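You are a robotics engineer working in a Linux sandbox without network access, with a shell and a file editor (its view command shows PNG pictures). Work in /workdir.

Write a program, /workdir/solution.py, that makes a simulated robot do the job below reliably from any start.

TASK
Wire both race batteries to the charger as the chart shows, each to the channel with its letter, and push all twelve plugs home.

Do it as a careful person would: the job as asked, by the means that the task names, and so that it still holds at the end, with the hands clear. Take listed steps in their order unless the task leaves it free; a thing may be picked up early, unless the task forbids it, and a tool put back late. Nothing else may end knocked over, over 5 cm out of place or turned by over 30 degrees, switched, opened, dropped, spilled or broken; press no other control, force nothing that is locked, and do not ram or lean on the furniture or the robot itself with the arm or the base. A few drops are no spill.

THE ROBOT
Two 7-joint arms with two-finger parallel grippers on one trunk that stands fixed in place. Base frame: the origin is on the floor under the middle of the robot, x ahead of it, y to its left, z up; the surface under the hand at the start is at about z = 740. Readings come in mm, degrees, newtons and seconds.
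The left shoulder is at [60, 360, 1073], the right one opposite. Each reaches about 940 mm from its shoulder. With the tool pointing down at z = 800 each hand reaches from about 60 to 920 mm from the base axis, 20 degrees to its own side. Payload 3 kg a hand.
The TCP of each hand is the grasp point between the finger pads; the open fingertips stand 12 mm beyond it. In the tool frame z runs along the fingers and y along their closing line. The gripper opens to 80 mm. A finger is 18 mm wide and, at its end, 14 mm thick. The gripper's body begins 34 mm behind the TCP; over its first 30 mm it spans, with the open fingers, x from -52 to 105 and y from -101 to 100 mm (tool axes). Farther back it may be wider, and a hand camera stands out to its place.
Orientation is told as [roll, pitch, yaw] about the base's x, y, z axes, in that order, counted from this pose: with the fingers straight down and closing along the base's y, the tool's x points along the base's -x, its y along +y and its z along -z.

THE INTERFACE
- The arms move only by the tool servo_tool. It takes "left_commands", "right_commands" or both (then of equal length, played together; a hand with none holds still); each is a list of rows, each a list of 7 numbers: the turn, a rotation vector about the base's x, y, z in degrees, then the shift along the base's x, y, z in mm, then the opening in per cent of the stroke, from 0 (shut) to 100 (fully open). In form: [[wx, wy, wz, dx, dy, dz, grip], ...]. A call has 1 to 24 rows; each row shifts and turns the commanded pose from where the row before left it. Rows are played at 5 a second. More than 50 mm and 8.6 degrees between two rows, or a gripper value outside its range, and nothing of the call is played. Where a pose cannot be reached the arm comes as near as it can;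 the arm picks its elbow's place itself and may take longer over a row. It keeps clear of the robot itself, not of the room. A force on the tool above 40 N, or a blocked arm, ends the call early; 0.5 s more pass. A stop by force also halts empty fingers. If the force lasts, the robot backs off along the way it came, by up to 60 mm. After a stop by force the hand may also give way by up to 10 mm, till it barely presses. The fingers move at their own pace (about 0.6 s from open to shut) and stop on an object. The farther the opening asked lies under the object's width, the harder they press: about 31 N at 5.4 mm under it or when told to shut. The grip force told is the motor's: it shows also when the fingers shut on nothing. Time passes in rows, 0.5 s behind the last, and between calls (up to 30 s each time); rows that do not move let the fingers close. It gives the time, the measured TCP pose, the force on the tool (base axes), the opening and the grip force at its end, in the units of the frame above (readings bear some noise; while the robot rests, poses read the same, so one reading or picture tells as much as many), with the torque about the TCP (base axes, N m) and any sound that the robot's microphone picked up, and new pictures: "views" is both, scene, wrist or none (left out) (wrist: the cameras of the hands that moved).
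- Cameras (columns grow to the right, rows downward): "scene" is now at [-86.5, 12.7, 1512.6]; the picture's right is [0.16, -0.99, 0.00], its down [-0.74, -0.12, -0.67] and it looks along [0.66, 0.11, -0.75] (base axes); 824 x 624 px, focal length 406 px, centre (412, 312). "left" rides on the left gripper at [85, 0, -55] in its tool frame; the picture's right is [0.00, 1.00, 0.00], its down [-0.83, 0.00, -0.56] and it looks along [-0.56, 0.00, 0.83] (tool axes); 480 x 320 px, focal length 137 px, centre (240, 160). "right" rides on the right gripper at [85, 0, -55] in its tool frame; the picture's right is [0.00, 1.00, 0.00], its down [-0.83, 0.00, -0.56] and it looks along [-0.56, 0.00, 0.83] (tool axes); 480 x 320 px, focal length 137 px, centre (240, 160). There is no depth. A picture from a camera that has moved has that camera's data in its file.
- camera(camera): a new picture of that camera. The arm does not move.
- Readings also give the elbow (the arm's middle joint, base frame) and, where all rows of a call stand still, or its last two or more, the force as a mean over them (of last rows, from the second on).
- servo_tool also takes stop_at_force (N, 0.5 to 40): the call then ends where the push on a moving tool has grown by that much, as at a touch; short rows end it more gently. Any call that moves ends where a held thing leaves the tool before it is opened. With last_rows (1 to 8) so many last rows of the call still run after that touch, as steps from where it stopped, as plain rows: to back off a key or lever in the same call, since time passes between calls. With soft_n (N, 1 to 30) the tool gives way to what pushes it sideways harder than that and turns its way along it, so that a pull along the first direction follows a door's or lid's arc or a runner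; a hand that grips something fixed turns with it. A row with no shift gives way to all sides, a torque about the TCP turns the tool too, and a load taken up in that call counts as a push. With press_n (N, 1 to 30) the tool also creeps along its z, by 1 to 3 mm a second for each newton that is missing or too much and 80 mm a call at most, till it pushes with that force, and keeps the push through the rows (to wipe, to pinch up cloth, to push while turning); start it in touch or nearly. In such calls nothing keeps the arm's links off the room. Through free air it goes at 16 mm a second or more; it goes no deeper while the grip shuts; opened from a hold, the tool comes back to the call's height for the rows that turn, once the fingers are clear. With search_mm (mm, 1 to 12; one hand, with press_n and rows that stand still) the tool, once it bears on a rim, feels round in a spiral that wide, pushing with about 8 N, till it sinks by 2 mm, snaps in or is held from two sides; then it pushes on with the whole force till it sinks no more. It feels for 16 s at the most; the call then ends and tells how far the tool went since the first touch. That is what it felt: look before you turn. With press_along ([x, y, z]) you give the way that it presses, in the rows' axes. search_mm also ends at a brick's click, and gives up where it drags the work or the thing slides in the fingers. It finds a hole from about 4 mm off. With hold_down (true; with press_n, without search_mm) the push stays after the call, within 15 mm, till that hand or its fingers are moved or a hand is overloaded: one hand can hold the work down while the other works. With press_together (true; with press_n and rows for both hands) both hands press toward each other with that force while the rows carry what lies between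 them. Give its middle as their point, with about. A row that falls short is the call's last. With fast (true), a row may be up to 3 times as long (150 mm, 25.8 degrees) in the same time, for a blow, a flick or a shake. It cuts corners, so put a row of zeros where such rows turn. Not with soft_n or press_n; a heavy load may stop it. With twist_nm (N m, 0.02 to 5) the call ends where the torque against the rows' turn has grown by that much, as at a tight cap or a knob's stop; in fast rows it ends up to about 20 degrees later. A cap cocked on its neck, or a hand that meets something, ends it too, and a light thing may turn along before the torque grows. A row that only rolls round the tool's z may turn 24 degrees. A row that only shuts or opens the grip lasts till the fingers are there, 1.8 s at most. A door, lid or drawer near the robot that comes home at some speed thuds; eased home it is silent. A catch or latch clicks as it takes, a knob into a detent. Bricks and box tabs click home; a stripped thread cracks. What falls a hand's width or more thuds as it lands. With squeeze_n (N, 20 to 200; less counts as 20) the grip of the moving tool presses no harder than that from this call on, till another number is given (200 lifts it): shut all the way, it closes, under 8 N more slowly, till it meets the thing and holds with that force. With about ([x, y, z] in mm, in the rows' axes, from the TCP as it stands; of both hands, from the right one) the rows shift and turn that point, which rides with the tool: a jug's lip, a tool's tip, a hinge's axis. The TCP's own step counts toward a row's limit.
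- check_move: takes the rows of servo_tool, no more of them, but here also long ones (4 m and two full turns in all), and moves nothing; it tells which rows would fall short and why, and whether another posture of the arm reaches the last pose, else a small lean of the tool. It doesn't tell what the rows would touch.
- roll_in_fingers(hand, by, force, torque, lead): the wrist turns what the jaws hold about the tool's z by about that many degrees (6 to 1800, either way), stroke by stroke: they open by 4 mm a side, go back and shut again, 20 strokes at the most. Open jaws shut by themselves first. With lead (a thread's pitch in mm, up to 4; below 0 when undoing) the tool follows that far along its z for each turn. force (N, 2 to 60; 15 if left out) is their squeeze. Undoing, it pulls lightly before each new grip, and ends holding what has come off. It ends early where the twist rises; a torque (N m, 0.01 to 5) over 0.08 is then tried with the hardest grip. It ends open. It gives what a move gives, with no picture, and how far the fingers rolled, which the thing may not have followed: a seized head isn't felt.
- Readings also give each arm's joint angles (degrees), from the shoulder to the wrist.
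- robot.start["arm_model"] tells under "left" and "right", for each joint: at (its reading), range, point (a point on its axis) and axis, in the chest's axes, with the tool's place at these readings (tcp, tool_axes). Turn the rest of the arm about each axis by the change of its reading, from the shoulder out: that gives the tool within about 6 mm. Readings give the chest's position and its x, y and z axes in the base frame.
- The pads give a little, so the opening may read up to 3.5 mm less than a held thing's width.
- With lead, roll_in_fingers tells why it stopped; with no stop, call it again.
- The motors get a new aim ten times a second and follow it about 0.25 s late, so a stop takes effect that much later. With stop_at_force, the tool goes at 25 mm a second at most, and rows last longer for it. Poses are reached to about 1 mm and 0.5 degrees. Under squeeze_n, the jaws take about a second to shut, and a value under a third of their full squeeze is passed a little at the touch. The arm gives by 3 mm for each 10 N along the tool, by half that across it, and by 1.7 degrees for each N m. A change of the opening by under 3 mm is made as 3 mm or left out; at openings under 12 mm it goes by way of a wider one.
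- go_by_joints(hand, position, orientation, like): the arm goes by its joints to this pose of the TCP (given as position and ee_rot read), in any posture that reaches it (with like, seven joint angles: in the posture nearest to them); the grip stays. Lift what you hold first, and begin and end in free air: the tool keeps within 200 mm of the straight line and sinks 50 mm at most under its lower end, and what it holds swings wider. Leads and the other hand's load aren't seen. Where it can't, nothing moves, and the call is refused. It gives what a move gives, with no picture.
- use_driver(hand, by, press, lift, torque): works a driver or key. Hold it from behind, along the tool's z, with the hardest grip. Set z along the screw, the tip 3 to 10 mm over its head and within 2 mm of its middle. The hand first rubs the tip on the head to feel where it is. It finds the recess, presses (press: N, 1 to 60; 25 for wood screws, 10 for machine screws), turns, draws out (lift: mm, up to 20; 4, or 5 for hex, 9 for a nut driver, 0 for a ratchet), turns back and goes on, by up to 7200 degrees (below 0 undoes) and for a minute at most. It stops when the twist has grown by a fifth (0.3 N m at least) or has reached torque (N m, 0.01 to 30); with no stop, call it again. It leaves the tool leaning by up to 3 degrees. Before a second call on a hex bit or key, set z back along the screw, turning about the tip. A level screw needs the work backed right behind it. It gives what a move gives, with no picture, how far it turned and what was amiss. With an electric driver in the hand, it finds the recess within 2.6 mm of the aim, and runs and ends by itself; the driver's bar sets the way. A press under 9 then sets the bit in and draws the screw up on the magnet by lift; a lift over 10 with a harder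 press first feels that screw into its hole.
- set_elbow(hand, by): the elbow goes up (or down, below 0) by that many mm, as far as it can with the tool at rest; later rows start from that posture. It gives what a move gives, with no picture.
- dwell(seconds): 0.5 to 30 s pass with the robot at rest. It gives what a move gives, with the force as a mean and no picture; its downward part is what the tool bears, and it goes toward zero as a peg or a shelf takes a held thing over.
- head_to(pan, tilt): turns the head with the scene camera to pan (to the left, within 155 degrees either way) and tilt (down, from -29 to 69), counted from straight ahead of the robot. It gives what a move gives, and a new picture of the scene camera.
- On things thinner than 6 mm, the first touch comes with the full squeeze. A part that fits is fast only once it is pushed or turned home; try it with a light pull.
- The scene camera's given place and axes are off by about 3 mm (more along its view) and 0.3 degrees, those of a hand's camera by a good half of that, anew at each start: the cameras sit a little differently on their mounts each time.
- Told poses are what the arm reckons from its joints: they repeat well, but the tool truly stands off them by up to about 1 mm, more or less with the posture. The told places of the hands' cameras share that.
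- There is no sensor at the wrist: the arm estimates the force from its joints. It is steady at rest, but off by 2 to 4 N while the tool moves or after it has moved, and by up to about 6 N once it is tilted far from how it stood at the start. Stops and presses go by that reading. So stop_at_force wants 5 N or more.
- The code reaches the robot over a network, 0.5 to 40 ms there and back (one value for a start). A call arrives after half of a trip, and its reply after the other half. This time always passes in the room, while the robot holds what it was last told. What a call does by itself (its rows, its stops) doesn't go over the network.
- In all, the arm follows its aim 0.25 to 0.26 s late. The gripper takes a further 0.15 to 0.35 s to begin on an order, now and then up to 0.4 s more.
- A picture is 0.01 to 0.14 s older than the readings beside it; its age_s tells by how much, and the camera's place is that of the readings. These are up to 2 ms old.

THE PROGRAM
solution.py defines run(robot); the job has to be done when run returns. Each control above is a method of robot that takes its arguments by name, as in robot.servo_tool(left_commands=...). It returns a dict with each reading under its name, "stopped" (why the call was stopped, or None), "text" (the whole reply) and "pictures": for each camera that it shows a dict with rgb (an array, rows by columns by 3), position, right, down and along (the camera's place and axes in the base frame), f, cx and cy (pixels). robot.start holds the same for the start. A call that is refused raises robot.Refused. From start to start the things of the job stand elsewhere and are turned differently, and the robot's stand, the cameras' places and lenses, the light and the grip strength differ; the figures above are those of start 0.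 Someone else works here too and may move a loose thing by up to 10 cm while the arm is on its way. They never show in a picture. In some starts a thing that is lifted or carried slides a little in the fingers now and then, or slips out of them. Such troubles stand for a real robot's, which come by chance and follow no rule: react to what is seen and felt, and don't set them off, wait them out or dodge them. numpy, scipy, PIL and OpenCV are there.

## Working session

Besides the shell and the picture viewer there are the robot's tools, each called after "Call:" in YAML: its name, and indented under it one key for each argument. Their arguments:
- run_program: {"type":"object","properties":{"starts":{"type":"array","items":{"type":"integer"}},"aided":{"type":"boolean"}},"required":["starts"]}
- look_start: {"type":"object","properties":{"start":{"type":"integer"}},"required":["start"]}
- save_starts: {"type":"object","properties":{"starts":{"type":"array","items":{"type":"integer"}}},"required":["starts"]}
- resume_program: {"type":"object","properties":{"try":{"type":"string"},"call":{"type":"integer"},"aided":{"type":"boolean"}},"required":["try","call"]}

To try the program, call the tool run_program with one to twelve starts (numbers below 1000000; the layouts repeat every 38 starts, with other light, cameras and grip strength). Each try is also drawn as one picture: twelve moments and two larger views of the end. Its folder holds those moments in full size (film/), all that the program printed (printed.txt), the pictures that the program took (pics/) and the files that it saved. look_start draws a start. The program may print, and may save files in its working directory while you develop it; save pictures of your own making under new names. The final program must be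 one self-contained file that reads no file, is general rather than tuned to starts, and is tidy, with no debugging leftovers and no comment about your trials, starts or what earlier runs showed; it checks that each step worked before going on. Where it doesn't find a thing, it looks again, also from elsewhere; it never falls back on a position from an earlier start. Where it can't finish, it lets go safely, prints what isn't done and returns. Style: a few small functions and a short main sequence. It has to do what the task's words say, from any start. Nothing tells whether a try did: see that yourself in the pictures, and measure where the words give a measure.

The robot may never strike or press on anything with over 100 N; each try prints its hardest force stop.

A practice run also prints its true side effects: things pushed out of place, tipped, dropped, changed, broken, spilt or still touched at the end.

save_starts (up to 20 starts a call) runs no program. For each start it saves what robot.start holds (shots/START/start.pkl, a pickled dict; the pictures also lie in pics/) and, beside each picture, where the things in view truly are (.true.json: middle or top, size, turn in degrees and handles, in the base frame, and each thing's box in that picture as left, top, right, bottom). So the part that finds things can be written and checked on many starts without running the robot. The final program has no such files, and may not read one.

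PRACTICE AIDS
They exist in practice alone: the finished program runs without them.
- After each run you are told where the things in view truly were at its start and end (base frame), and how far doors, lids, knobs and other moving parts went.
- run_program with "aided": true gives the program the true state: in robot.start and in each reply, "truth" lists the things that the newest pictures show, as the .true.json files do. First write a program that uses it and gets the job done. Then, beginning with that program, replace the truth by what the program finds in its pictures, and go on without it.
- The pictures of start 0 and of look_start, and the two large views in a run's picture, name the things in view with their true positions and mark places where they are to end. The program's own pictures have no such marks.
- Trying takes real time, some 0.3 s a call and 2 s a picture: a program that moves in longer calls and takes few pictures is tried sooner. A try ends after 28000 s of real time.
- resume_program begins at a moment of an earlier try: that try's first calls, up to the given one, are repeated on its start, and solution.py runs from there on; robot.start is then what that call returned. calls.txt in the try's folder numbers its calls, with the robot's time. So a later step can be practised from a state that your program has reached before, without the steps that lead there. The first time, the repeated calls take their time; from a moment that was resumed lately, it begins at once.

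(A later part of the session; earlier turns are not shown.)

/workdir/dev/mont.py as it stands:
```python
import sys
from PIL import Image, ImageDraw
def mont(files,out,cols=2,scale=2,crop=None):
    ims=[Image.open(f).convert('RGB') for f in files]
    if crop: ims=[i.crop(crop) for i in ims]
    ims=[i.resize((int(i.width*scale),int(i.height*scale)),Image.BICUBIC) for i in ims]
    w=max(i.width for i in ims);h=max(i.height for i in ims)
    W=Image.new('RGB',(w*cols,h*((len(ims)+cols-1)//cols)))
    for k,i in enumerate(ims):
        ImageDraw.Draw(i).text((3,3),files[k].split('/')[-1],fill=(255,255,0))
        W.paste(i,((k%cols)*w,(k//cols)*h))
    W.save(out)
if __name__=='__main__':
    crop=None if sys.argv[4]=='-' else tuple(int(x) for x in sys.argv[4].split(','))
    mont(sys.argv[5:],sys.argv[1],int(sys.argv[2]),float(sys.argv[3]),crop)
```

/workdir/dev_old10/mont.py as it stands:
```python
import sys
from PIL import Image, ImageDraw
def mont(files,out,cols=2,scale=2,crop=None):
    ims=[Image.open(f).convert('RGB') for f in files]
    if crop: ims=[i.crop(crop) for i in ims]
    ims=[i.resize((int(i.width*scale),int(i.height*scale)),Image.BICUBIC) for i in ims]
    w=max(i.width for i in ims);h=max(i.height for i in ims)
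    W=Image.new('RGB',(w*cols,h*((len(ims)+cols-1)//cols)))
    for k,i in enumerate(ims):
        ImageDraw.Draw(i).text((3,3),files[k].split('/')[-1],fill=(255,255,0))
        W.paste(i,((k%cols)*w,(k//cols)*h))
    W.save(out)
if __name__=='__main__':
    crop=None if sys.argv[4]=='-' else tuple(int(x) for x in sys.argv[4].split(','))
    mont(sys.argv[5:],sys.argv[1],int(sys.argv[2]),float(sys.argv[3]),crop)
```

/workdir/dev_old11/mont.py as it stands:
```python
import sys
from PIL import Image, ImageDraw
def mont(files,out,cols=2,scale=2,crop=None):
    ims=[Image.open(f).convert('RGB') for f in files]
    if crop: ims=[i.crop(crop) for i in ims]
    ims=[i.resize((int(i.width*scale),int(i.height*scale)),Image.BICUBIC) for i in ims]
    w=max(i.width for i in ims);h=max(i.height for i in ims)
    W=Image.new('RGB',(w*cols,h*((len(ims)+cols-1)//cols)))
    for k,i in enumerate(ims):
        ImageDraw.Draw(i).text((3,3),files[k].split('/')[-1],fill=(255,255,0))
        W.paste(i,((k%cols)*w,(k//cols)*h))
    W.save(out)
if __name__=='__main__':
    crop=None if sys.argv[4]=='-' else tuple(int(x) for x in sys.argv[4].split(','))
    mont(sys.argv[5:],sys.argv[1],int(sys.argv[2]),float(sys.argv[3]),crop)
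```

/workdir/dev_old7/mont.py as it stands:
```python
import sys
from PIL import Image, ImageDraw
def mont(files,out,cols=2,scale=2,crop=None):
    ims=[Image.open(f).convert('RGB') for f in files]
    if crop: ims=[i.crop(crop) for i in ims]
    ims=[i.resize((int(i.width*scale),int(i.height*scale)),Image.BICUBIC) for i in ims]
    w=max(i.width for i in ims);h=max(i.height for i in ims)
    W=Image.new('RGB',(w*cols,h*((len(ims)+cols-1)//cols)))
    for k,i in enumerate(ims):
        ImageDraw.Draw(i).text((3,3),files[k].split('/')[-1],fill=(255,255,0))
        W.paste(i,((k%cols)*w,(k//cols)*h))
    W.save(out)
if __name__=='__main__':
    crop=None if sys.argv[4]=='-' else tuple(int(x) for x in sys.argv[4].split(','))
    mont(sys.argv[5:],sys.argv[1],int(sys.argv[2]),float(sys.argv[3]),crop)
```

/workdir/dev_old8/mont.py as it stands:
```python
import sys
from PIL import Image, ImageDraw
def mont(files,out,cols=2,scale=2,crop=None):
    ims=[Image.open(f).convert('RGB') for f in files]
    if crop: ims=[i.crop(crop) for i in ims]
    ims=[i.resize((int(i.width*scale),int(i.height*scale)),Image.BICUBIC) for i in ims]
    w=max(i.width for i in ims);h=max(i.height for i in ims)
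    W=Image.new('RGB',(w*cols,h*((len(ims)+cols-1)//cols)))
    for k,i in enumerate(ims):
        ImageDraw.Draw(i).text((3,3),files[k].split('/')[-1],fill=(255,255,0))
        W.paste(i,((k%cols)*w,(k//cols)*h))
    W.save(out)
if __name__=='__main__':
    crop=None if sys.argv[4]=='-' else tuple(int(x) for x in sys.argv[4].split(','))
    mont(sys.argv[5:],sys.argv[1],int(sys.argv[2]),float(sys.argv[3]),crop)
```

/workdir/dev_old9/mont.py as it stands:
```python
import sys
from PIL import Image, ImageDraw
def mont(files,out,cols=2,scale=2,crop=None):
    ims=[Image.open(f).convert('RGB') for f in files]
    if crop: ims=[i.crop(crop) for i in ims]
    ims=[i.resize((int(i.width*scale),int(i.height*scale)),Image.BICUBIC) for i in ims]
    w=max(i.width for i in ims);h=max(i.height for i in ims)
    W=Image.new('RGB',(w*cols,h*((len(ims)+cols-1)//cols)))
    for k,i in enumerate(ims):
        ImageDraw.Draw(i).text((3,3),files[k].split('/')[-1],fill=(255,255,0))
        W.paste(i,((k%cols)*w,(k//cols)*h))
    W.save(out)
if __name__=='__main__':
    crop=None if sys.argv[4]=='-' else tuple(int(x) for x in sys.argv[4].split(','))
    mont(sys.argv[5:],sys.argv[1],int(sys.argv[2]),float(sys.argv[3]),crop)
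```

```bash
cd /workdir; cat dev/p4_hand.py dev/p5_plan.py
```

```text
# ---------------------------------------------------------------- moving a hand

class Hand:
    """One arm: its last readings, the pose that it was last told, and its moves."""

    def __init__(self, robot, side):
        self.robot, self.side = robot, side
        self.sign = 1 if side == "left" else -1
        self.mount = np.zeros(6)
        self.clicked = False
        self.posture = list(robot.start[f"{side}_joint angles"])
        self.read(robot.start)
        self.grip, self.aim = 100.0, np.zeros(6)
        self.resync()

    def read(self, reply):
        self.at = np.array(reply[f"{self.side}_position"], float)
        self.axes = Rotation.from_euler("xyz", reply[f"{self.side}_ee_rot"], degrees=True).as_matrix() * [-1, 1, -1]
        self.gap = reply[f"{self.side}_finger_gap"]
        self.force = np.array(reply[f"{self.side}_wrist_force"], float)
        self.clicked |= "snap" in str(reply.get("heard"))
        self.halted = bool(reply["stopped"]) or f"{self.side} hand out of reach" in reply["text"]
        if f"{self.side} hand out of reach" in reply["text"]: note("   out of reach", self.side, reply["clock"], self.at)  #dbg
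        self.clock = reply["clock"]  #dbg
        if reply.get("heard") not in (None, "snap") or (reply.get("stopped") and "as much as was asked" not in reply["stopped"]): note("  !", self.side, reply["clock"], "heard", reply.get("heard"), str(reply.get("stopped"))[11:85], self.at, self.force)  #dbg

    def resync(self):
        """Take the measured pose as the one that the next rows start from."""
        yaw, roll, pitch = Rotation.from_matrix(self.axes * [-1, 1, -1]).as_euler("ZXY", degrees=True)
        self.aim = np.r_[self.at, self.aim[3] + wrap(yaw - self.aim[3]), pitch, roll]

    def wound(self, pose):
        """The same pose, with its yaw counted within the wrist's range."""
        middle = -60.0 * self.sign
        return np.r_[pose[:3], middle + wrap(pose[3] - middle), pose[4:]]

    def steps(self, path, pace, swing=7.0):
        poses = []
        for start, end in zip([self.aim, *path], path):
            change = end - start
            count = int(np.ceil(max(np.linalg.norm(change[:3]) / pace, np.linalg.norm(change[3:]) / swing, 0.1)))
            poses += [start + change * k / count for k in range(1, count + 1)]
        return poses

    def commands(self, poses):
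        rows, at, axes = [], self.aim[:3], tool_axes(self.aim)
        for pose in poses:
            turned = Rotation.from_matrix(tool_axes(pose) @ axes.T).as_rotvec(degrees=True)
            rows.append(np.r_[turned, pose[:3] - at, self.grip].tolist())
            at, axes = pose[:3], tool_axes(pose)
        return {f"{self.side}_commands": rows}

    def reaches(self, *path):
        reply = self.robot.check_move(**self.commands(self.steps(path, 400.0, 70.0)[:24]))
        if "every row is in reach" not in reply["text"]: note("   unreachable", reply["text"][:110])  #dbg
        return "every row is in reach" in reply["text"]

    def play(self, poses, **options):
        """Go through these poses, one to a row. Returns whether nothing stopped the hand."""
        for first in range(0, len(poses), 24):
            part = poses[first:first + 24]
            reply = self.robot.servo_tool(**self.commands(part), **options)
            self.read(reply)
            self.aim = part[-1]
            off = np.degrees(Rotation.from_matrix(self.axes @ tool_axes(self.aim).T).magnitude())
            if self.halted or np.linalg.norm(self.at - self.aim[:3]) > 14 or off > 5:
                if not reply["stopped"]: note("   short", self.aim, self.at, round(off, 1))  #dbg
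                self.resync()
                return False
        return True

    def move(self, *path, pace=40.0):
        if not self.play(self.steps(path, pace, swing=min(7.0, 0.45 * pace))):
            raise Trouble(f"the {self.side} hand was stopped on its way")

    def settle(self, pose):
        """Go to a pose and take out what the arm misses it by."""
        self.move(pose, pace=20.0)
        if np.linalg.norm(pose[:3] - self.at) > 0.4:
            self.move(shifted(self.aim, pose[:3] - self.at))

    def feel(self, shift, force, pace=3.0):
        """Shift the tool slowly till it meets this force. Returns whether it went the whole way."""
        return self.play(self.steps([shifted(self.aim, shift)], pace), stop_at_force=force)

    def bear(self, poses, helper=None):
        """Aim at these poses against what stops the tool. A helper keeps its own push only if it gets rows too."""
        reply = self.robot.servo_tool(**self.commands(poses), **(helper.commands([helper.aim] * len(poses)) if helper else {}))
        self.aim = poses[-1]
        for hand in filter(None, (self, helper)):
            hand.read(reply)
            if hand.halted:
                hand.resync()
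        return not self.halted

    def lean(self, *shifts, helper=None):
        return self.bear([shifted(self.aim, shift) for shift in shifts], helper)

    def relax(self):
        self.lean(self.at - self.aim[:3])

    def waggle(self, direction, helper):
        """Circle a little about a direction of pushing, to work a thing past the rim of its hole."""
        across = np.linalg.svd([direction])[2][1:]
        self.lean(*[0.7 * turn(angle)[:2, 0] @ across for angle in range(0, 720, 60)], np.zeros(3), helper=helper)

    def rock(self, pivot):
        """Tilt to and fro about a point, in the plane of the pads, to free a thing that is cocked in its hole."""
        poses = []
        for angle in (2, 4, 4, 2, 0, -2, -4, -4, -2, 0):
            arm = Rotation.from_rotvec(angle * self.axes[:, 1], degrees=True).apply(self.aim[:3] - pivot)
            poses.append(np.r_[pivot + arm, self.aim[3:] + [0, angle, 0]])
        self.bear(poses)

    def jaws(self, gap):
        self.grip = gap / 0.8
        self.play([self.aim])

    def look(self):
        self.play([self.aim])
        return View(self.robot.camera(camera=self.side)["pictures"][self.side], self)

    def rise(self, height):
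        """Go up to a height in free air. Where a lead catches the hand, slip out of it sideways."""
        for heading in (90, 180, -90, 0):
            if self.aim[2] > height - 1 or self.feel(UP * (height - self.aim[2]), 9.0, pace=5.0):
                return self.resync()
            note("   caught", self.clock, self.at, self.force)  #dbg
            self.feel(-12 * UP, 9.0, pace=5.0)
            self.feel(45 * turn(heading * self.sign)[:, 0], 9.0, pace=5.0)
        raise Trouble(f"the {self.side} hand is caught")

    def travel(self, pose, height, pace=40.0):
        """Go to a pose by way of a safe height."""
        self.move(*self.route(self.aim, pose, height), pace=pace)

    def can_travel(self, pose, height, *onward):
        return self.reaches(*self.route(self.aim, pose, height), *onward)

    def unwind(self, pose):
        """Go to an upright pose by the joints, in a posture like the first."""
        self.read(self.robot.go_by_joints(hand=self.side, position=pose[:3].tolist(), orientation=[0.0, 0.0, float(pose[3])], like=self.posture))
        self.aim = pose
        self.resync()

    @staticmethod
    def route(start, end, height):
        return [raised(start, height), raised(end, height), end]


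# ---------------------------------------------------------------- choosing grasps

RELEASE_GAP = 19.0


@dataclass(frozen=True)
class Grasp:
    """How the fingers take a plug.

    They lean toward its tip, and with flip the camera is at the tip's end. Where room is short,
    they are rolled about the plug's axis, skewed about the upright or set farther back.
    """
    lean: float
    flip: bool = False
    roll: float = 0.0
    skew: float = 0.0
    back: float = 0.0

    @property
    def gap(self):
        return (24.0 if abs(self.back) < 10 else 16.0) + abs(self.skew) / 4

    def pose(self, plug):
        plug = swivelled(plug, self.skew)
        sin, cos, tilt = np.sin(np.radians(self.lean)), np.cos(np.radians(self.lean)), np.tan(np.radians(self.roll))
        height = 12 * cos + 9 * abs(sin) + (self.gap / 2 + 14) * abs(tilt) + 1.0 - PLUG_HALF_HEIGHT
        at = plug.outward([-3.5 - self.back - 12 * max(sin, 0) - 9 * cos, -height * tilt, height])
        if self.flip:
            return np.r_[at, plug.yaw + 180, self.lean - plug.pitch, -self.roll]
        return np.r_[at, plug.yaw, plug.pitch - self.lean, self.roll]

    def pick(self, hand, plug):
        return hand.wound(self.pose(plug))

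    def put(self, hand, goal):
        """The pose that gives the gripped plug, which the fingers have squared, this frame."""
        pose = replace(self, skew=0).pose(goal)
        return pose if goal.pitch > 45 else hand.wound(pose)


@dataclass
class Plan:
    """A grasp and the frame that it brings the plug to: home in its socket or, as a detour, on a better place of the mat."""
    grasp: Grasp
    goal: Frame
    detour: bool = False


CHARGER_GRASPS = [Grasp(0), Grasp(7), Grasp(12), Grasp(20)]
BATTERY_GRASPS = [Grasp(20), Grasp(25), Grasp(15), Grasp(30, back=3)]
DETOUR_GRASPS = [Grasp(*choice) for choice in itertools.product((0, 15, 30, -15), (False, True), (0, -8, 8), (0, -15, 15, -30, 30))
                 if not (choice[2] and abs(choice[3]) > 15)]


def room(poses, gap, obstacles, clutter=()):
    """How much room the hand has to spare in these poses; below zero it is too tight."""
    if clearance(finger_points(gap), poses, [*obstacles, *clutter]) < 0.3:
        return -1.0
    return min(clearance(HAND_BODY, poses, obstacles) - 3.0, clearance(HAND_BODY, poses, clutter) + 3.0, 6.0)


def room_to_pick(hand, bench, grasp, plug, clutter, leads=True):
    pick = grasp.pick(hand, plug)
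    return room([pick], grasp.gap, bench.obstacles(leads), clutter) if -203 < hand.sign * pick[3] < 100 else -1.0


def seat_frame(hand, bench, key, side):
    """The frame of a held plug that is home. At a battery, the hand lies this many degrees from straight ahead of it."""
    socket = bench.socket(*key)
    return socket if key[0] == "charger" else Frame(socket.at, socket.yaw - 90 + hand.sign * side, 87.0)


def can_seat(hand, bench, grasp, goal):
    """Whether the hand has room to bring a plug home to this frame and to let it go there, and reach to push on.

    At the charger, it may bend the leads of the battery's plugs aside.
    """
    near = shifted(grasp.put(hand, goal), -3.0 * goal.axes[:, 0])
    start = np.r_[bench.board.outward([-20, 200 * hand.sign, 0])[:2], bench.safe, 0, 0, 0]
    return (room([near, backed(near, 12)], RELEASE_GAP, bench.obstacles(leads=goal.pitch > 45)) >= 0
            and hand.reaches(start, *hand.route(start, near, bench.safe), shifted(near, 20 * goal.axes[:, 0])))


def choose_seat(hand, bench, key):
    """A frame for a plug that is home, and the grasps that can put it there. A round pin may go in from several sides."""
    for side in [90] if key[0] == "charger" or key[2] == "white" else [90, 75, *range(105, 181, 15)]:
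        goal = seat_frame(hand, bench, key, side)
        grasps = [grasp for grasp in (CHARGER_GRASPS if key[0] == "charger" else BATTERY_GRASPS) if can_seat(hand, bench, grasp, goal)]
        if grasps:
            return goal, grasps
    raise Trouble("the hand has no room at the socket")


def free_places(hand, bench, key, plug, clutter):
    """Clear places on the mat that a plug could be brought to, the nearest first.

    A lead that hangs from the charger curves round the battery's end, and turns its loose plug away from there.
    """
    board, solids = bench.board, bench.bodies() + clutter
    bend = board.outward([-100, hand.sign * (105 + 0.55 * abs(CHANNEL_SOCKETS[key[1]][key[2]])), 0])
    tether, line = bench.socket("charger", *key[1:]).at, np.linspace([-50, 0, 0], [20, 0, 0], 8)
    spots = [board.outward([x, hand.sign * y, PLUG_HALF_HEIGHT]) for x in range(-100, 131, 10) for y in range(170, 301, 10)]
    for spot in sorted(spots, key=lambda spot: np.linalg.norm(spot - plug.at)):
        place = Frame(spot, plug.yaw if key[0] == "charger" else np.degrees(np.arctan2(*(spot - bend)[1::-1])))
        if (np.linalg.norm(spot - plug.at) > 20 and (key[0] == "charger" or np.linalg.norm(spot - tether) < CABLE_REACH)
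                and min(box.distance(place.outward(line)).min() for box in solids) > 12):
            yield place


def direct_grasps(hand, bench, seating, plug, clutter):
    """Grasps that can take a plug straight to its socket, the squarest and roomiest first."""
    grasps = [replace(grasp, skew=skew) for grasp in seating for skew in (0, -5, 5, -10, 10, -15, 15, -20, 20)]
    rated = [(abs(grasp.skew) / 10 + 3 * grasp.flip + grasp.back / 3 - min(spare, 4) / 2, grasp) for grasp in grasps
             if (spare := room_to_pick(hand, bench, grasp, plug, clutter)) >= 1]
    return [grasp for _, grasp in sorted(rated, key=lambda pair: pair[0])[:12]]


def detour_grasps(hand, bench, plug, clutter):
    """Grasps that will do to move a plug, the best first: by its body or, where that is hemmed in, by its lead or its nose.

    At a pinch, the hand may bend the leads of other plugs aside.
    """
    for leads, back in itertools.product((True, False), (0, 24, -22, 45)):
        grasps = [replace(grasp, back=back) for grasp in DETOUR_GRASPS]
        rated = [(abs(grasp.roll) / 4 + grasp.skew ** 2 / 100 + abs(grasp.lean - 5) / 20 + 3 * grasp.flip - min(spare, 3), grasp)
                 for grasp in grasps if (spare := room_to_pick(hand, bench, grasp, plug, clutter, leads)) >= 0]
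        for _, grasp in sorted(rated, key=lambda pair: pair[0])[:16]:
            if hand.can_travel(grasp.pick(hand, plug), bench.safe):
                yield grasp


def detours(hand, bench, key, seating, plug, clutter):
    """Ways to bring a plug to a place from which it can be taken to its socket, even if it turns a little there.

    Where the wrist cannot turn it all the way, it is turned part of the way.
    """
    def handy(place):
        return all(any(room_to_pick(hand, bench, grasp, swivelled(place, turned + skew), clutter) >= 3
                       for skew in (0, -10, 10) for grasp in seating) for turned in (-6, 6))

    grasps = list(itertools.islice(detour_grasps(hand, bench, plug, clutter), 3))
    places = list(itertools.islice(filter(handy, free_places(hand, bench, key, plug, clutter)), 2 if grasps else 0))
    for share, place, grasp in itertools.product((1, 0.5, 0), places, grasps):
        place = swivelled(place, (1 - share) * wrap(plug.yaw - place.yaw))
        if room_to_pick(hand, bench, replace(grasp, skew=0), place, clutter) >= 0:
            yield Plan(grasp, place, detour=True)


def choose_plan(hand, bench, key, plug, clutter, direct):
    """The first plan whose poses the arm can reach."""
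    goal, seating = choose_seat(hand, bench, key)
    straight = direct_grasps(hand, bench, seating, plug, clutter) if direct and plug.at[2] < bench.mat + RAISED else []
    for plan in itertools.chain([Plan(grasp, goal) for grasp in straight], detours(hand, bench, key, seating, plug, clutter)):
        pick = plan.grasp.pick(hand, plug)
        if hand.can_travel(pick, bench.safe, *hand.route(pick, plan.grasp.put(hand, plan.goal), bench.safe)):
            return plan
    raise Trouble("the plug lies where it cannot be gripped")
```

```bash
cd /workdir; grep -n "does not lie flat" -B6 runs/048_start5/printed.txt | cut -c1-200 | head -30; grep -n "gripper\|finger" runs/048_start5/calls.txt | head -3; python3 dev/mont.py v/m1.png 2 1.0 - runs/048_start5/see027.jpg runs/048_start5/see033.jpg runs/048_start11/see014.jpg runs/048_start11/see017.jpg; python3 -c "
from PIL import Image; print(Image.open('/workdir/v/m1.png').size)"
```

```text
184-   lettering 0.82 [1.  0.5]
185-follow 393.8 6 [0.8 0.4 0. ] -0.1
186-  see#25 393.8 
187-  see#26 398.4 r 1.02 (-21 185 5) h21 p-0 e(-1 -1 -6) | b 0.48 (-54 99 6) h-97 p-0 e(32 66 -30) | b 0.46 (-54 125 6) h99 p0 e(32 92 -30) | w 1.01 (-17 218 5) h-89 p0 e(0 0 -0) | w 0.99 (26 218 6) 
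188-plan ('A', 'A', 'red') (30, False, 0.0, 0, 3) [-86.  96.  25.] 90 False
189-  see#27 406.2 r 0.64 (-21 185 10) h17 p23 e(-0 -0 -2)
190:red plug of battery A: the plug does not lie flat between the fingers
--
198-   lettering 0.85 [ 0.5 -0. ]
199-follow 459.8 6 [-0.1  0.1  0. ] 0.0
200-  see#31 459.8 
201-  see#32 464.4 r 0.82 (0 171 6) h8 p0 e(0 -1 -6) | b 0.44 (-54 101 6) h-97 p-0 e(33 68 -30) | b 0.46 (-54 127 5) h98 p0 e(32 95 -30) | w 0.99 (-17 221 6) h-90 p0 e(-0 1 -0) | w 1.00 (26 218 6) h-9
202-plan ('A', 'A', 'red') (15, False, 0.0, 0, 0.0) [-86.  96.  25.] 90 False
203-  see#33 471.8 r 0.67 (-0 172 9) h0 p25 e(-0 0 -2)
204:red plug of battery A: the plug does not lie flat between the fingers
(1920, 1280)
```

View /workdir/v/m1.png

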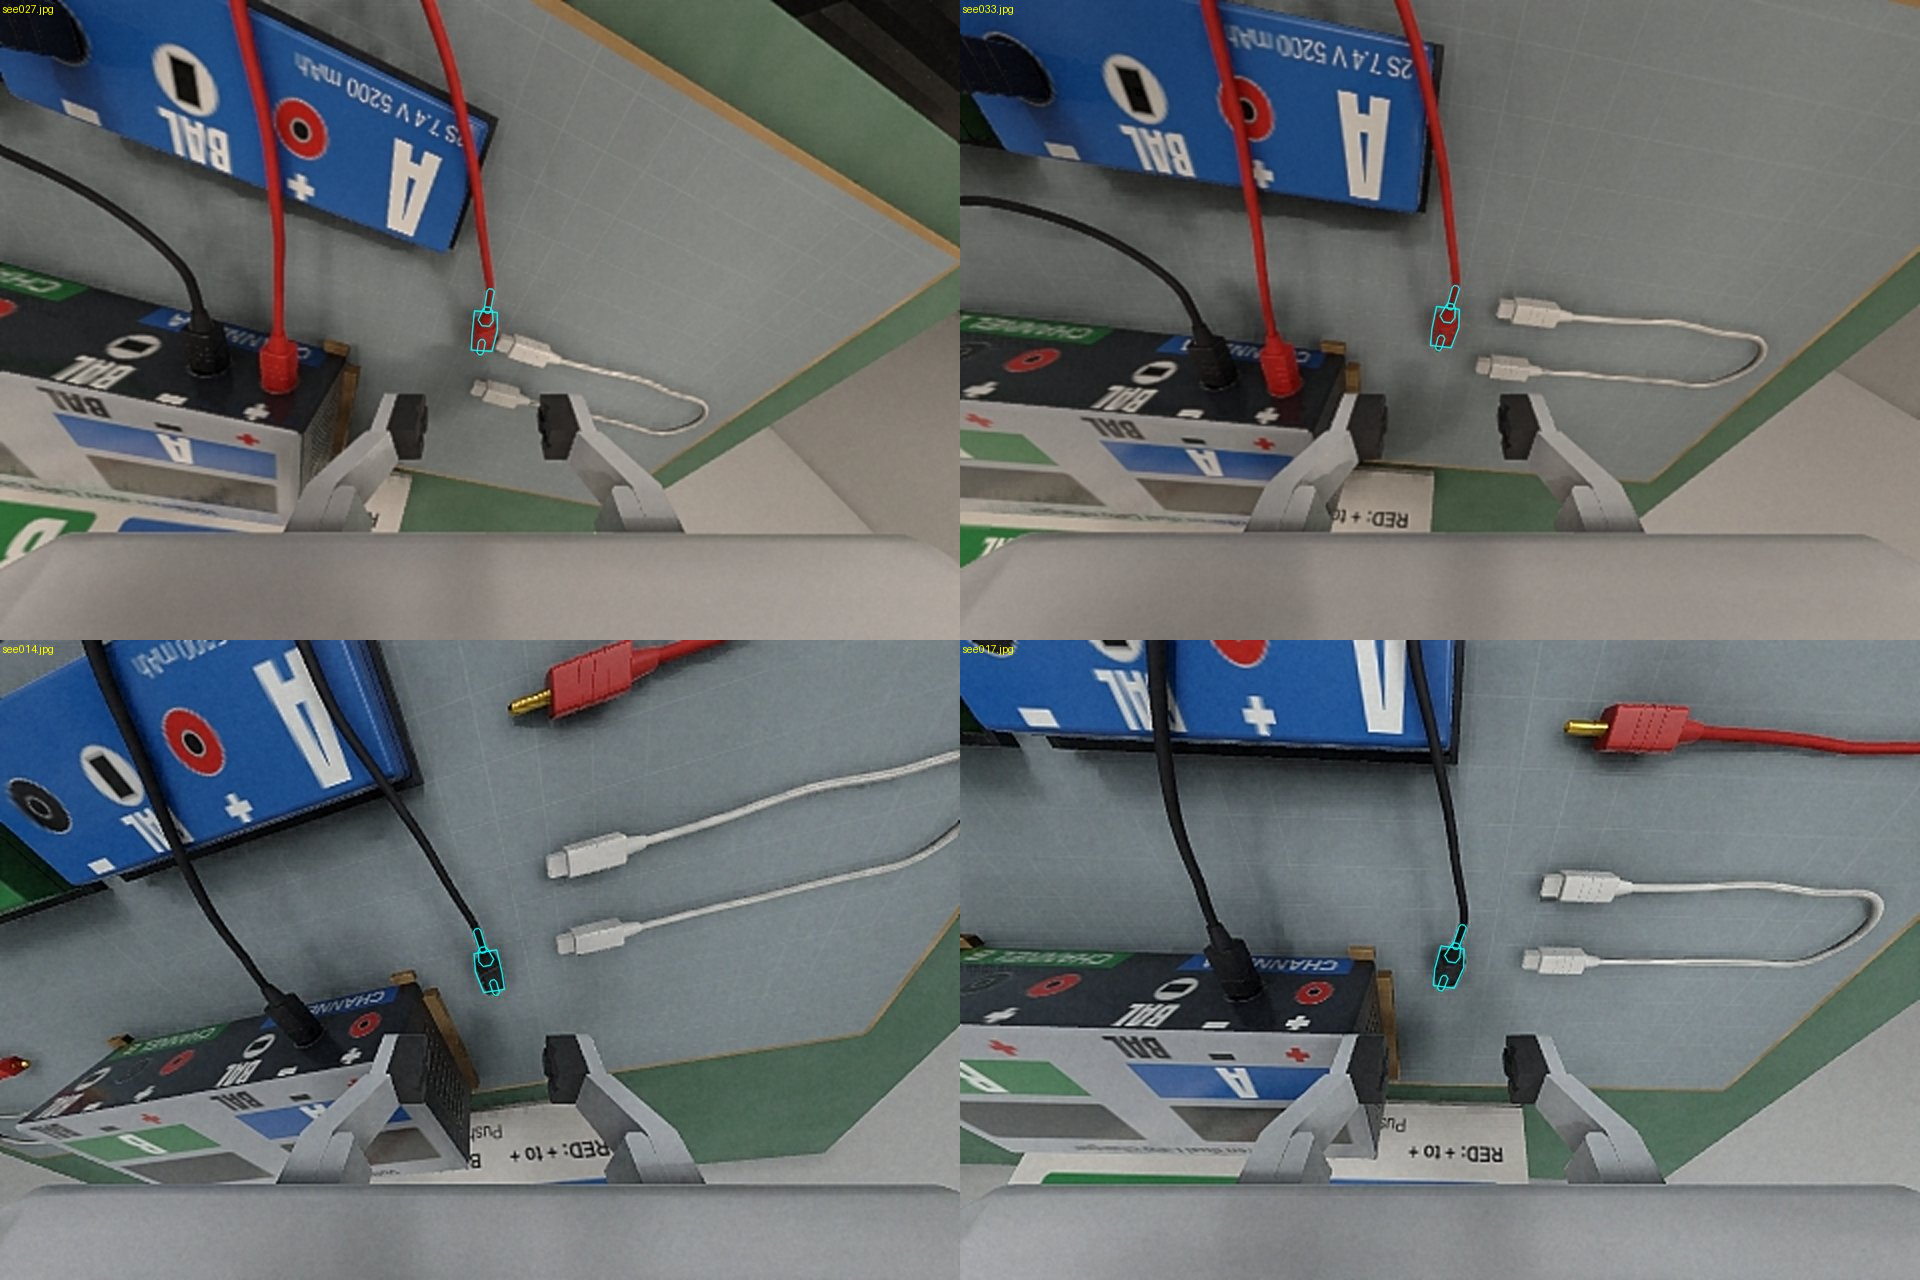

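```bash
cd /workdir; cp -r dev dev_old12; cat dev/p1_geo.py dev/p2_view.py
```

```text
"""Wire two race batteries to the duo charger and push all twelve plugs home.

Each hand wires the battery on its own side. The charger ends go in first, while the other
hand holds the charger down; then the loose ends are taken with a leaning hand and stood
upright in the battery. Lengths are in mm, angles in degrees and forces in newtons.
A tool pose is (x, y, z, yaw, pitch, roll); pitch turns the tool about the fingers' closing line.
"""
import itertools
from contextlib import contextmanager, suppress
from dataclasses import dataclass, replace

import cv2
import numpy as np
from scipy import ndimage
from scipy.optimize import least_squares, minimize
from scipy.spatial.transform import Rotation

UP = np.array([0.0, 0.0, 1.0])
COLOURS = ("red", "black", "white")

# The things of the job, each in its own frame.
TABLE_HEIGHT, BOARD_THICKNESS = 740.0, 9.0
SOCKET_HEIGHT = {"A": 25.0, "B": 25.0, "charger": 32.0}
BATTERY_SOCKETS = {"red": 32.0, "white": 0.0, "black": -32.0}
CHANNEL_SOCKETS = {"A": {"red": 92.0, "black": 60.0, "white": 28.0},
                   "B": {"red": -28.0, "black": -60.0, "white": -92.0}}
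BATTERY_BOX = ((-24, -52, -25), (24, 88, 0))
TRAY_BOX = ((-30, -58, -25), (30, 94, -17))
CHARGER_BOX = ((0, -113, -32), (105, 113, 25))
CHOCK_BOX = ((-8, -124, -32), (112, 124, -22))
PLUG_BODY, PLUG_HALF_HEIGHT, PLUG_TAIL = 24.0, 5.5, 33.0
NOSE = {"red": 14.0, "black": 14.0, "white": 8.0}
CABLE_REACH = 265.0
RAISED = 14.0  # a plug whose axis is higher above the mat than this lies on something


class Trouble(Exception):
    """A step did not work."""


class Crowded(Trouble):
    """A plug has to be moved to a clear place before it can be gripped well."""


class Slid(Trouble):
    """A plug has slid in the fingers."""


class Aloft(Trouble):
    """A plug that was taken to lie on the mat may lie higher."""


class Lost(Trouble):
    """The board is no longer where it was measured."""


def named(key):
    """Words for a socket's key, which is (part, letter, colour)."""
    return f"{key[2]} plug of {'channel' if key[0] == 'charger' else 'battery'} {key[1]}"


# ---------------------------------------------------------------- geometry

def turn(yaw, pitch=0.0):
    """Rotation by pitch about y, then by yaw about z."""
    a, b = np.radians(yaw), np.radians(pitch)
    ca, sa, cb, sb = np.cos(a), np.sin(a), np.cos(b), np.sin(b)
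    return np.array([[ca * cb, -sa, ca * sb], [sa * cb, ca, sa * sb], [-sb, 0.0, cb]])


def tool_axes(pose):
    return Rotation.from_euler("ZXY", pose[[3, 5, 4]], degrees=True).as_matrix() * [-1, 1, -1]


def wrap(angle):
    return (angle + 180.0) % 360.0 - 180.0


def shifted(pose, by):
    return np.r_[pose[:3] + by, pose[3:]]


def raised(pose, height):
    return shifted(pose, UP * max(height - pose[2], 0))


def backed(pose, by):
    """A pose drawn back along the fingers."""
    return shifted(pose, -by * tool_axes(pose)[:, 2])


def corners(low, high):
    return np.array(list(itertools.product(*zip(low, high))), float)


@dataclass
class Frame:
    """A place with a heading and a pitch. A plug's has its origin at the shoulder, x to the tip."""
    at: np.ndarray
    yaw: float = 0.0
    pitch: float = 0.0

    @property
    def axes(self):
        return turn(self.yaw, self.pitch)

    def outward(self, points):
        return self.at + np.asarray(points, float) @ self.axes.T

    def inward(self, points):
        return (np.asarray(points, float) - self.at) @ self.axes


@dataclass
class Box:
    frame: Frame
    low: tuple
    high: tuple

    def distance(self, points):
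        local = self.frame.inward(points)
        out = np.maximum(np.subtract(self.low, local), local - self.high)
        return np.linalg.norm(np.maximum(out, 0), axis=-1) + np.minimum(out.max(-1), 0)

    def corners(self):
        return self.frame.outward(corners(self.low, self.high))


def swivelled(plug, yaw, pitch=0.0):
    """A plug turned by these angles about the middle of its body."""
    middle = Frame(plug.outward([-PLUG_BODY / 2, 0, 0]), plug.yaw + yaw, plug.pitch + pitch)
    return replace(middle, at=middle.outward([PLUG_BODY / 2, 0, 0]))


def plug_box(plug, colour):
    return Box(plug, (-PLUG_TAIL, -6, -6), (NOSE[colour], 6, 6))


class Bench:
    """Where the batteries and the charger are, and which plugs are home."""

    def __init__(self, parts, home):
        self.parts, self.home, self.lettering = dict(parts), home, None

    @property
    def mat(self):
        return self.parts["A"].at[2] - SOCKET_HEIGHT["A"]

    @property
    def safe(self):
        """A height at which a hand clears everything on the board."""
        return self.mat + 125.0

    @property
    def board(self):
        """The middle of the mat, reckoned from the two batteries."""
        a, b = self.parts["A"], self.parts["B"]
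        middle = Frame((a.at + b.at) / 2, (a.yaw + b.yaw) / 2)
        return Frame(middle.outward([86, 18, -SOCKET_HEIGHT["A"]]), middle.yaw)

    def socket(self, part, letter, colour):
        """The frame that a plug has when it is home in this socket."""
        frame = self.parts[part]
        if part == "charger":
            return Frame(frame.outward([0, CHANNEL_SOCKETS[letter][colour], 0]), frame.yaw)
        return Frame(frame.outward([0, BATTERY_SOCKETS[colour], 0]), frame.yaw + 90, 90.0)

    def sockets(self, part):
        return [(part, letter, colour) for letter in "AB" for colour in COLOURS if part in (letter, "charger")]

    def bodies(self):
        charger = self.parts["charger"]
        return ([Box(self.parts[letter], *box) for letter in "AB" for box in (BATTERY_BOX, TRAY_BOX)]
                + [Box(charger, *CHARGER_BOX), Box(charger, *CHOCK_BOX)])

    def seated(self, leads=True):
        """The plugs that are home and, with leads, the start of each one's lead."""
        sizes = [(PLUG_TAIL, 6)] + [(PLUG_TAIL + 28, 3)] * leads
        return [Box(self.socket(*key), (-length, -half, -half), (0, half, half)) for key in self.home for length, half in sizes]

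    def chart(self):
        return Box(Frame(self.board.outward([178, 0, -BOARD_THICKNESS]), self.board.yaw, 22.0), (0, -280, 0), (150, 280, 330))

    def obstacles(self, leads=True):
        table = Box(self.board, (-300, -600, -100), (400, 600, -BOARD_THICKNESS))
        board = Box(self.board, (-156, -400, -100), (156, 400, 0))
        return [table, board, self.chart()] + self.bodies() + self.seated(leads)


def surface(low, high, step=8.0):
    """Points on the faces of a box."""
    lines = [np.linspace(a, b, int(np.ceil((b - a) / step)) + 1) for a, b in zip(low, high)]
    grid = np.stack(np.meshgrid(*lines, indexing="ij"), -1).reshape(-1, 3)
    return grid[np.any((grid == low) | (grid == high), axis=1)]


HAND_BODY = np.vstack([
    surface((-22, -102, -70), (22, 102, -35), 11), surface((-32, -102, -102), (32, 102, -70), 16),
    surface((-52, -35, -102), (-22, 35, -44), 12), surface((-50, -50, -210), (50, 50, -102), 25),
    Frame(np.array([84.5, 0, -55]), 0, -34).outward(surface((-13, -22, -22), (13, 22, 0))),
    surface((40, -8, -105), (90, 8, -85), 16)])
FINGER = np.vstack([surface((-9, 0, -6), (9, 14, 12), 5), surface((-10, 2, -20), (10, 21, -10)),
                    surface((-10, 4, -35), (10, 27, -24))])


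def finger_points(gap):
    finger = FINGER + [0, gap / 2, 0]
    return np.vstack([finger, finger * [1, -1, 1]])


def clearance(points, poses, boxes):
    """The least distance between tool points, carried through these poses, and the boxes."""
    world = np.vstack([pose[:3] + points @ tool_axes(pose).T for pose in poses])
    return min((box.distance(world).min() for box in boxes), default=np.inf)


# ---------------------------------------------------------------- pictures

class View:
    """A picture and its camera. A hand's picture also knows the tool's pose and the finger gap."""

    def __init__(self, picture, hand=None):
        self.rgb = np.asarray(picture["rgb"], np.float32)
        self.f, self.centre = picture["f"], np.array([picture["cx"], picture["cy"]]) - 0.5
        self.told = (np.array(picture["position"], float),
                     np.stack([picture["right"], picture["down"], picture["along"]], 1))
        self.at, self.axes = self.told
        self.signs = {}
        if hand is not None:
            self.tcp, self.tool, self.gap = hand.at, hand.axes, hand.gap
            self.correct(hand.mount)

    def correct(self, mount):
        """Allow for the camera's shift and turn on its mount, both in the camera's own axes."""
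        at, axes = self.told
        self.at = at + axes @ mount[:3]
        self.axes = axes @ Rotation.from_rotvec(mount[3:], degrees=True).as_matrix()

    def pixel(self, points):
        local = (points - self.at) @ self.axes
        return self.centre + self.f * local[..., :2] / np.maximum(local[..., 2:], 5.0)

    def sample(self, image, points):
        """The image's values where a grid of points appears; zero outside the picture."""
        pixel = np.clip(self.pixel(points), -9, 9999).astype(np.float32)
        return cv2.remap(image, pixel[..., 0], pixel[..., 1], cv2.INTER_LINEAR)

    def cover(self, *shapes):
        """The pixels that these convex shapes hide."""
        mask = np.zeros(self.rgb.shape[:2], np.uint8)
        for points in shapes:
            cv2.fillConvexPoly(mask, cv2.convexHull(np.rint(self.pixel(points)).astype(np.int32)), 1)
        return mask > 0

    def own_hand(self, margin=2.0):
        side = self.gap / 2
        finger = np.vstack([corners((-9 - margin, side - 1, -8), (9 + margin, side + 14 + margin, 12 + margin)),
                            corners((-11, side + 3, -36), (11, side + 28, -30))])
        shapes = (finger, finger * [1, -1, 1], corners((-25, -104, -50), (23, 104, -34)))
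        return self.cover(*[self.tcp + shape @ self.tool.T for shape in shapes])


def plane(frame, xs, ys):
    """A grid of points in a frame's x-y plane; rows run along x."""
    x, y = np.meshgrid(xs, ys, indexing="ij")
    return frame.outward(np.stack([x, y, 0 * x], -1))


def spot_batteries(view, mat):
    """Rough frames of both batteries from a wide view: the nearest blue and green bars."""
    grid = plane(Frame(UP * (mat + SOCKET_HEIGHT["A"])), np.arange(300, 1000, 3), np.arange(-700, 700, 3))
    r, g, b = np.moveaxis(np.log(view.sample(view.rgb, grid) + 8), -1, 0)
    found = {}
    for letter, mask in (("A", (b - r > 0.55) & (b - g > 0.2)), ("B", (g - r > 0.5) & (g - b > 0.3))):
        labels, count = ndimage.label(ndimage.binary_closing(mask, iterations=2))
        blobs = [grid[labels == k] for k in range(1, count + 1)]
        bars = [blob.mean(0) for blob in blobs if 250 < len(blob) < 1400 and np.ptp(blob[:, 1]) > 100]
        if not bars:
            return None
        found[letter] = min(bars, key=lambda point: point[0])
    across = found["A"] - found["B"]
    if not 130 < np.linalg.norm(across) < 260:
        return None
    yaw = (np.degrees(np.arctan2(across[1], across[0])) % 180.0) - 90.0
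    return {letter: Frame(Frame(point, yaw).outward([10, -16, 0]), yaw) for letter, point in found.items()}


PAINT = {"red": (160, 35, 30), "black": (20, 20, 22), "white": (178, 180, 177),
         "A": (33, 80, 142), "B": (32, 110, 52), "charger": (36, 41, 48)}


def socket_pattern(part, colour, step):
    """How a socket looks from straight in front; columns run along the slot."""
    line = (np.arange(4 * int(19 / step)) + 0.5) * step / 4
    along, across = np.meshgrid(line - line.mean(), line - line.mean())
    radius = np.hypot(along, across)
    image = np.full(radius.shape + (3,), PAINT[part], np.float32)
    image[radius < 8.0] = PAINT["white"]
    if colour == "white":
        image[(abs(along) < 5.2) & (abs(across) < 3.0)] = PAINT["black"]
    else:
        image[(radius < 7.6) & (radius > 3.1)] = PAINT[colour]
        image[radius < 2.5] = PAINT["black"]
    return cv2.GaussianBlur(cv2.resize(image, None, fx=0.25, fy=0.25, interpolation=cv2.INTER_AREA), (0, 0), 0.6 / step)


def socket_match(view, socket, part, colour, reach, step=0.5):
    """How well a socket's pattern fits at each point of its face within reach, and those points."""
    pattern = socket_pattern(part, colour, step)
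    line = np.arange(len(pattern) + 2 * int(reach / step)) * step
    along, across = np.meshgrid(line - line.mean(), line - line.mean())
    grid = socket.outward(np.stack([0 * along, along, across], -1))
    match = cv2.matchTemplate(view.sample(view.rgb, grid), pattern, cv2.TM_CCOEFF_NORMED)
    return match, ndimage.uniform_filter(grid, (2, 2, 1))[len(pattern) // 2:, len(pattern) // 2:]


def sight_socket(view, socket, part, colour, reach):
    """The pixel of a socket's middle, or None where it is not plainly seen."""
    sight = socket.at - view.at
    if sight @ socket.axes[:, 0] < 0.33 * np.linalg.norm(sight) or np.linalg.norm(sight) > 270:
        return None
    match, grid = socket_match(view, socket, part, colour, reach)
    row, column = np.unravel_index(match.argmax(), match.shape)
    if match.max() < 0.72 or min(row, column) == 0 or max(row, column) == len(match) - 1:
        return None
    point = grid[row, column].copy()
    for (before, best, after), way in ((match[row - 1:row + 2, column], grid[1, 0] - grid[0, 0]),
                                       (match[row, column - 1:column + 2], grid[0, 1] - grid[0, 0])):
        point += way * 0.5 * (before - after) / min(before - 2 * best + after, -1e-6)
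    return view.pixel(point)


def battery_top(view, battery, margin=0):
    """The lettering on a battery as seen from straight above, at two pixels to the mm."""
    grid = plane(battery, *[np.arange(low - margin, high + margin, 0.5) for low, high in np.transpose(BATTERY_BOX)[:2]])
    shade = np.log(view.sample(view.rgb, grid)[..., 0] + 20)
    return np.clip(cv2.GaussianBlur(shade, (0, 0), 1.5) - cv2.GaussianBlur(shade, (0, 0), 10), -0.4, 0.4)


def follow_lettering(bench, letter, view, reach=30):
    """Shift all parts by as much as this battery's lettering has moved. Returns whether that was found."""
    match = cv2.matchTemplate(battery_top(view, bench.parts[letter], reach), bench.lettering, cv2.TM_CCOEFF_NORMED)
    if match.max() < 0.3:
        return False
    shift = bench.parts[letter].axes[:, :2] @ (np.divide(np.unravel_index(match.argmax(), match.shape), 2) - reach)
    bench.parts = {part: replace(frame, at=frame.at + shift) for part, frame in bench.parts.items()}
    note("   lettering %.2f" % match.max(), shift[:2])  #dbg
    return True


def marks(bench, part):
    """The empty sockets of a part that stand out from their ground."""
    return [key for key in bench.sockets(part) if key not in bench.home and (part, key[2]) != ("charger", "black")]


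def search_part(bench, part, view, reach):
    """Move a part's frame to where its red and white sockets fit best, within reach of where it was."""
    start = bench.parts[part]
    redness = np.log(view.rgb[..., 0] + 8) - np.log(view.rgb[..., 1] + 8)
    maps = {"red": np.clip(redness / 0.6, 0, 1), "black": np.clip(1 - view.rgb.max(-1) / 80, 0, 1),
            "white": np.clip(view.rgb.min(-1) / 110, 0, 1)}
    ring = [(np.cos(a), np.sin(a)) for a in np.arange(8) * np.pi / 4]
    line = np.arange(-reach, reach + 1, 1.5)
    shifts = plane(Frame(np.zeros(3)), line, line)
    best = (-np.inf, start)
    for yaw in start.yaw + np.arange(-6, 7, 2.0):
        bench.parts[part] = Frame(start.at, yaw)
        score = 0
        for key in marks(bench, part):
            socket = bench.socket(*key)
            for (radius, weight), (c, s) in itertools.product(((6.0, 1.0), (10.5, -1.0)), ring):
                score = score + weight * view.sample(maps[key[2]], socket.outward([0, radius * c, radius * s]) + shifts)
        if np.max(score) > best[0]:
            best = (np.max(score), Frame(start.at + shifts.reshape(-1, 3)[np.argmax(score)], yaw))
    bench.parts[part] = best[1]


def fit_parts(bench, groups, views, mount=None, reach=6.0):
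    """Move each group of parts as one piece to fit its sockets in these views.

    Given a mount, fit it and the mat's height too. Returns how many sightings of each group agree with the fit.
    """
    sightings = [(view, key, sight_socket(view, bench.socket(*key), part, key[2], reach))
                 for view in views for part in bench.parts for key in marks(bench, part)]
    sightings = [sighting for sighting in sightings if sighting[2] is not None]
    before = dict(bench.parts)
    spread = np.array([12.0, 8.0, 1.5] * len(groups) + ([] if mount is None else [2, 2, 2.5, 0.25, 0.25, 0.25, 4]))
    start = np.zeros(len(spread))
    if mount is not None:
        start[-7:-1] = mount

    def misfit(values):
        rise = 0.0 if mount is None else values[-1]
        for group, (x, y, yaw) in zip(groups, values[:3 * len(groups)].reshape(-1, 3)):
            middle = np.mean([before[part].at for part in group], axis=0)
            moved = Frame(middle + [x, y, rise], yaw)
            bench.parts.update({part: Frame(moved.outward(before[part].at - middle), before[part].yaw + yaw) for part in group})
        if mount is not None:
            mount[:] = values[-7:-1]
            for view in views:
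                view.correct(mount)
        errors = [(view.pixel(bench.socket(*key).at) - pixel) / 0.4 for view, key, pixel in sightings]
        return np.concatenate(errors + [values / spread])

    errors = misfit(least_squares(misfit, start, loss="soft_l1").x)[:2 * len(sightings)].reshape(-1, 2)
    agree = [key[0] for (_, key, _), error in zip(sightings, errors) if np.linalg.norm(error) < 4]
    DEBUG.append(("fit", [(key[0][0] + key[1] + key[2][0], (0.4 * error).round(1).tolist()) for (_, key, _), error in zip(sightings, errors)]))  #dbg
    return [sum(part in group for part in agree) for group in groups]
```

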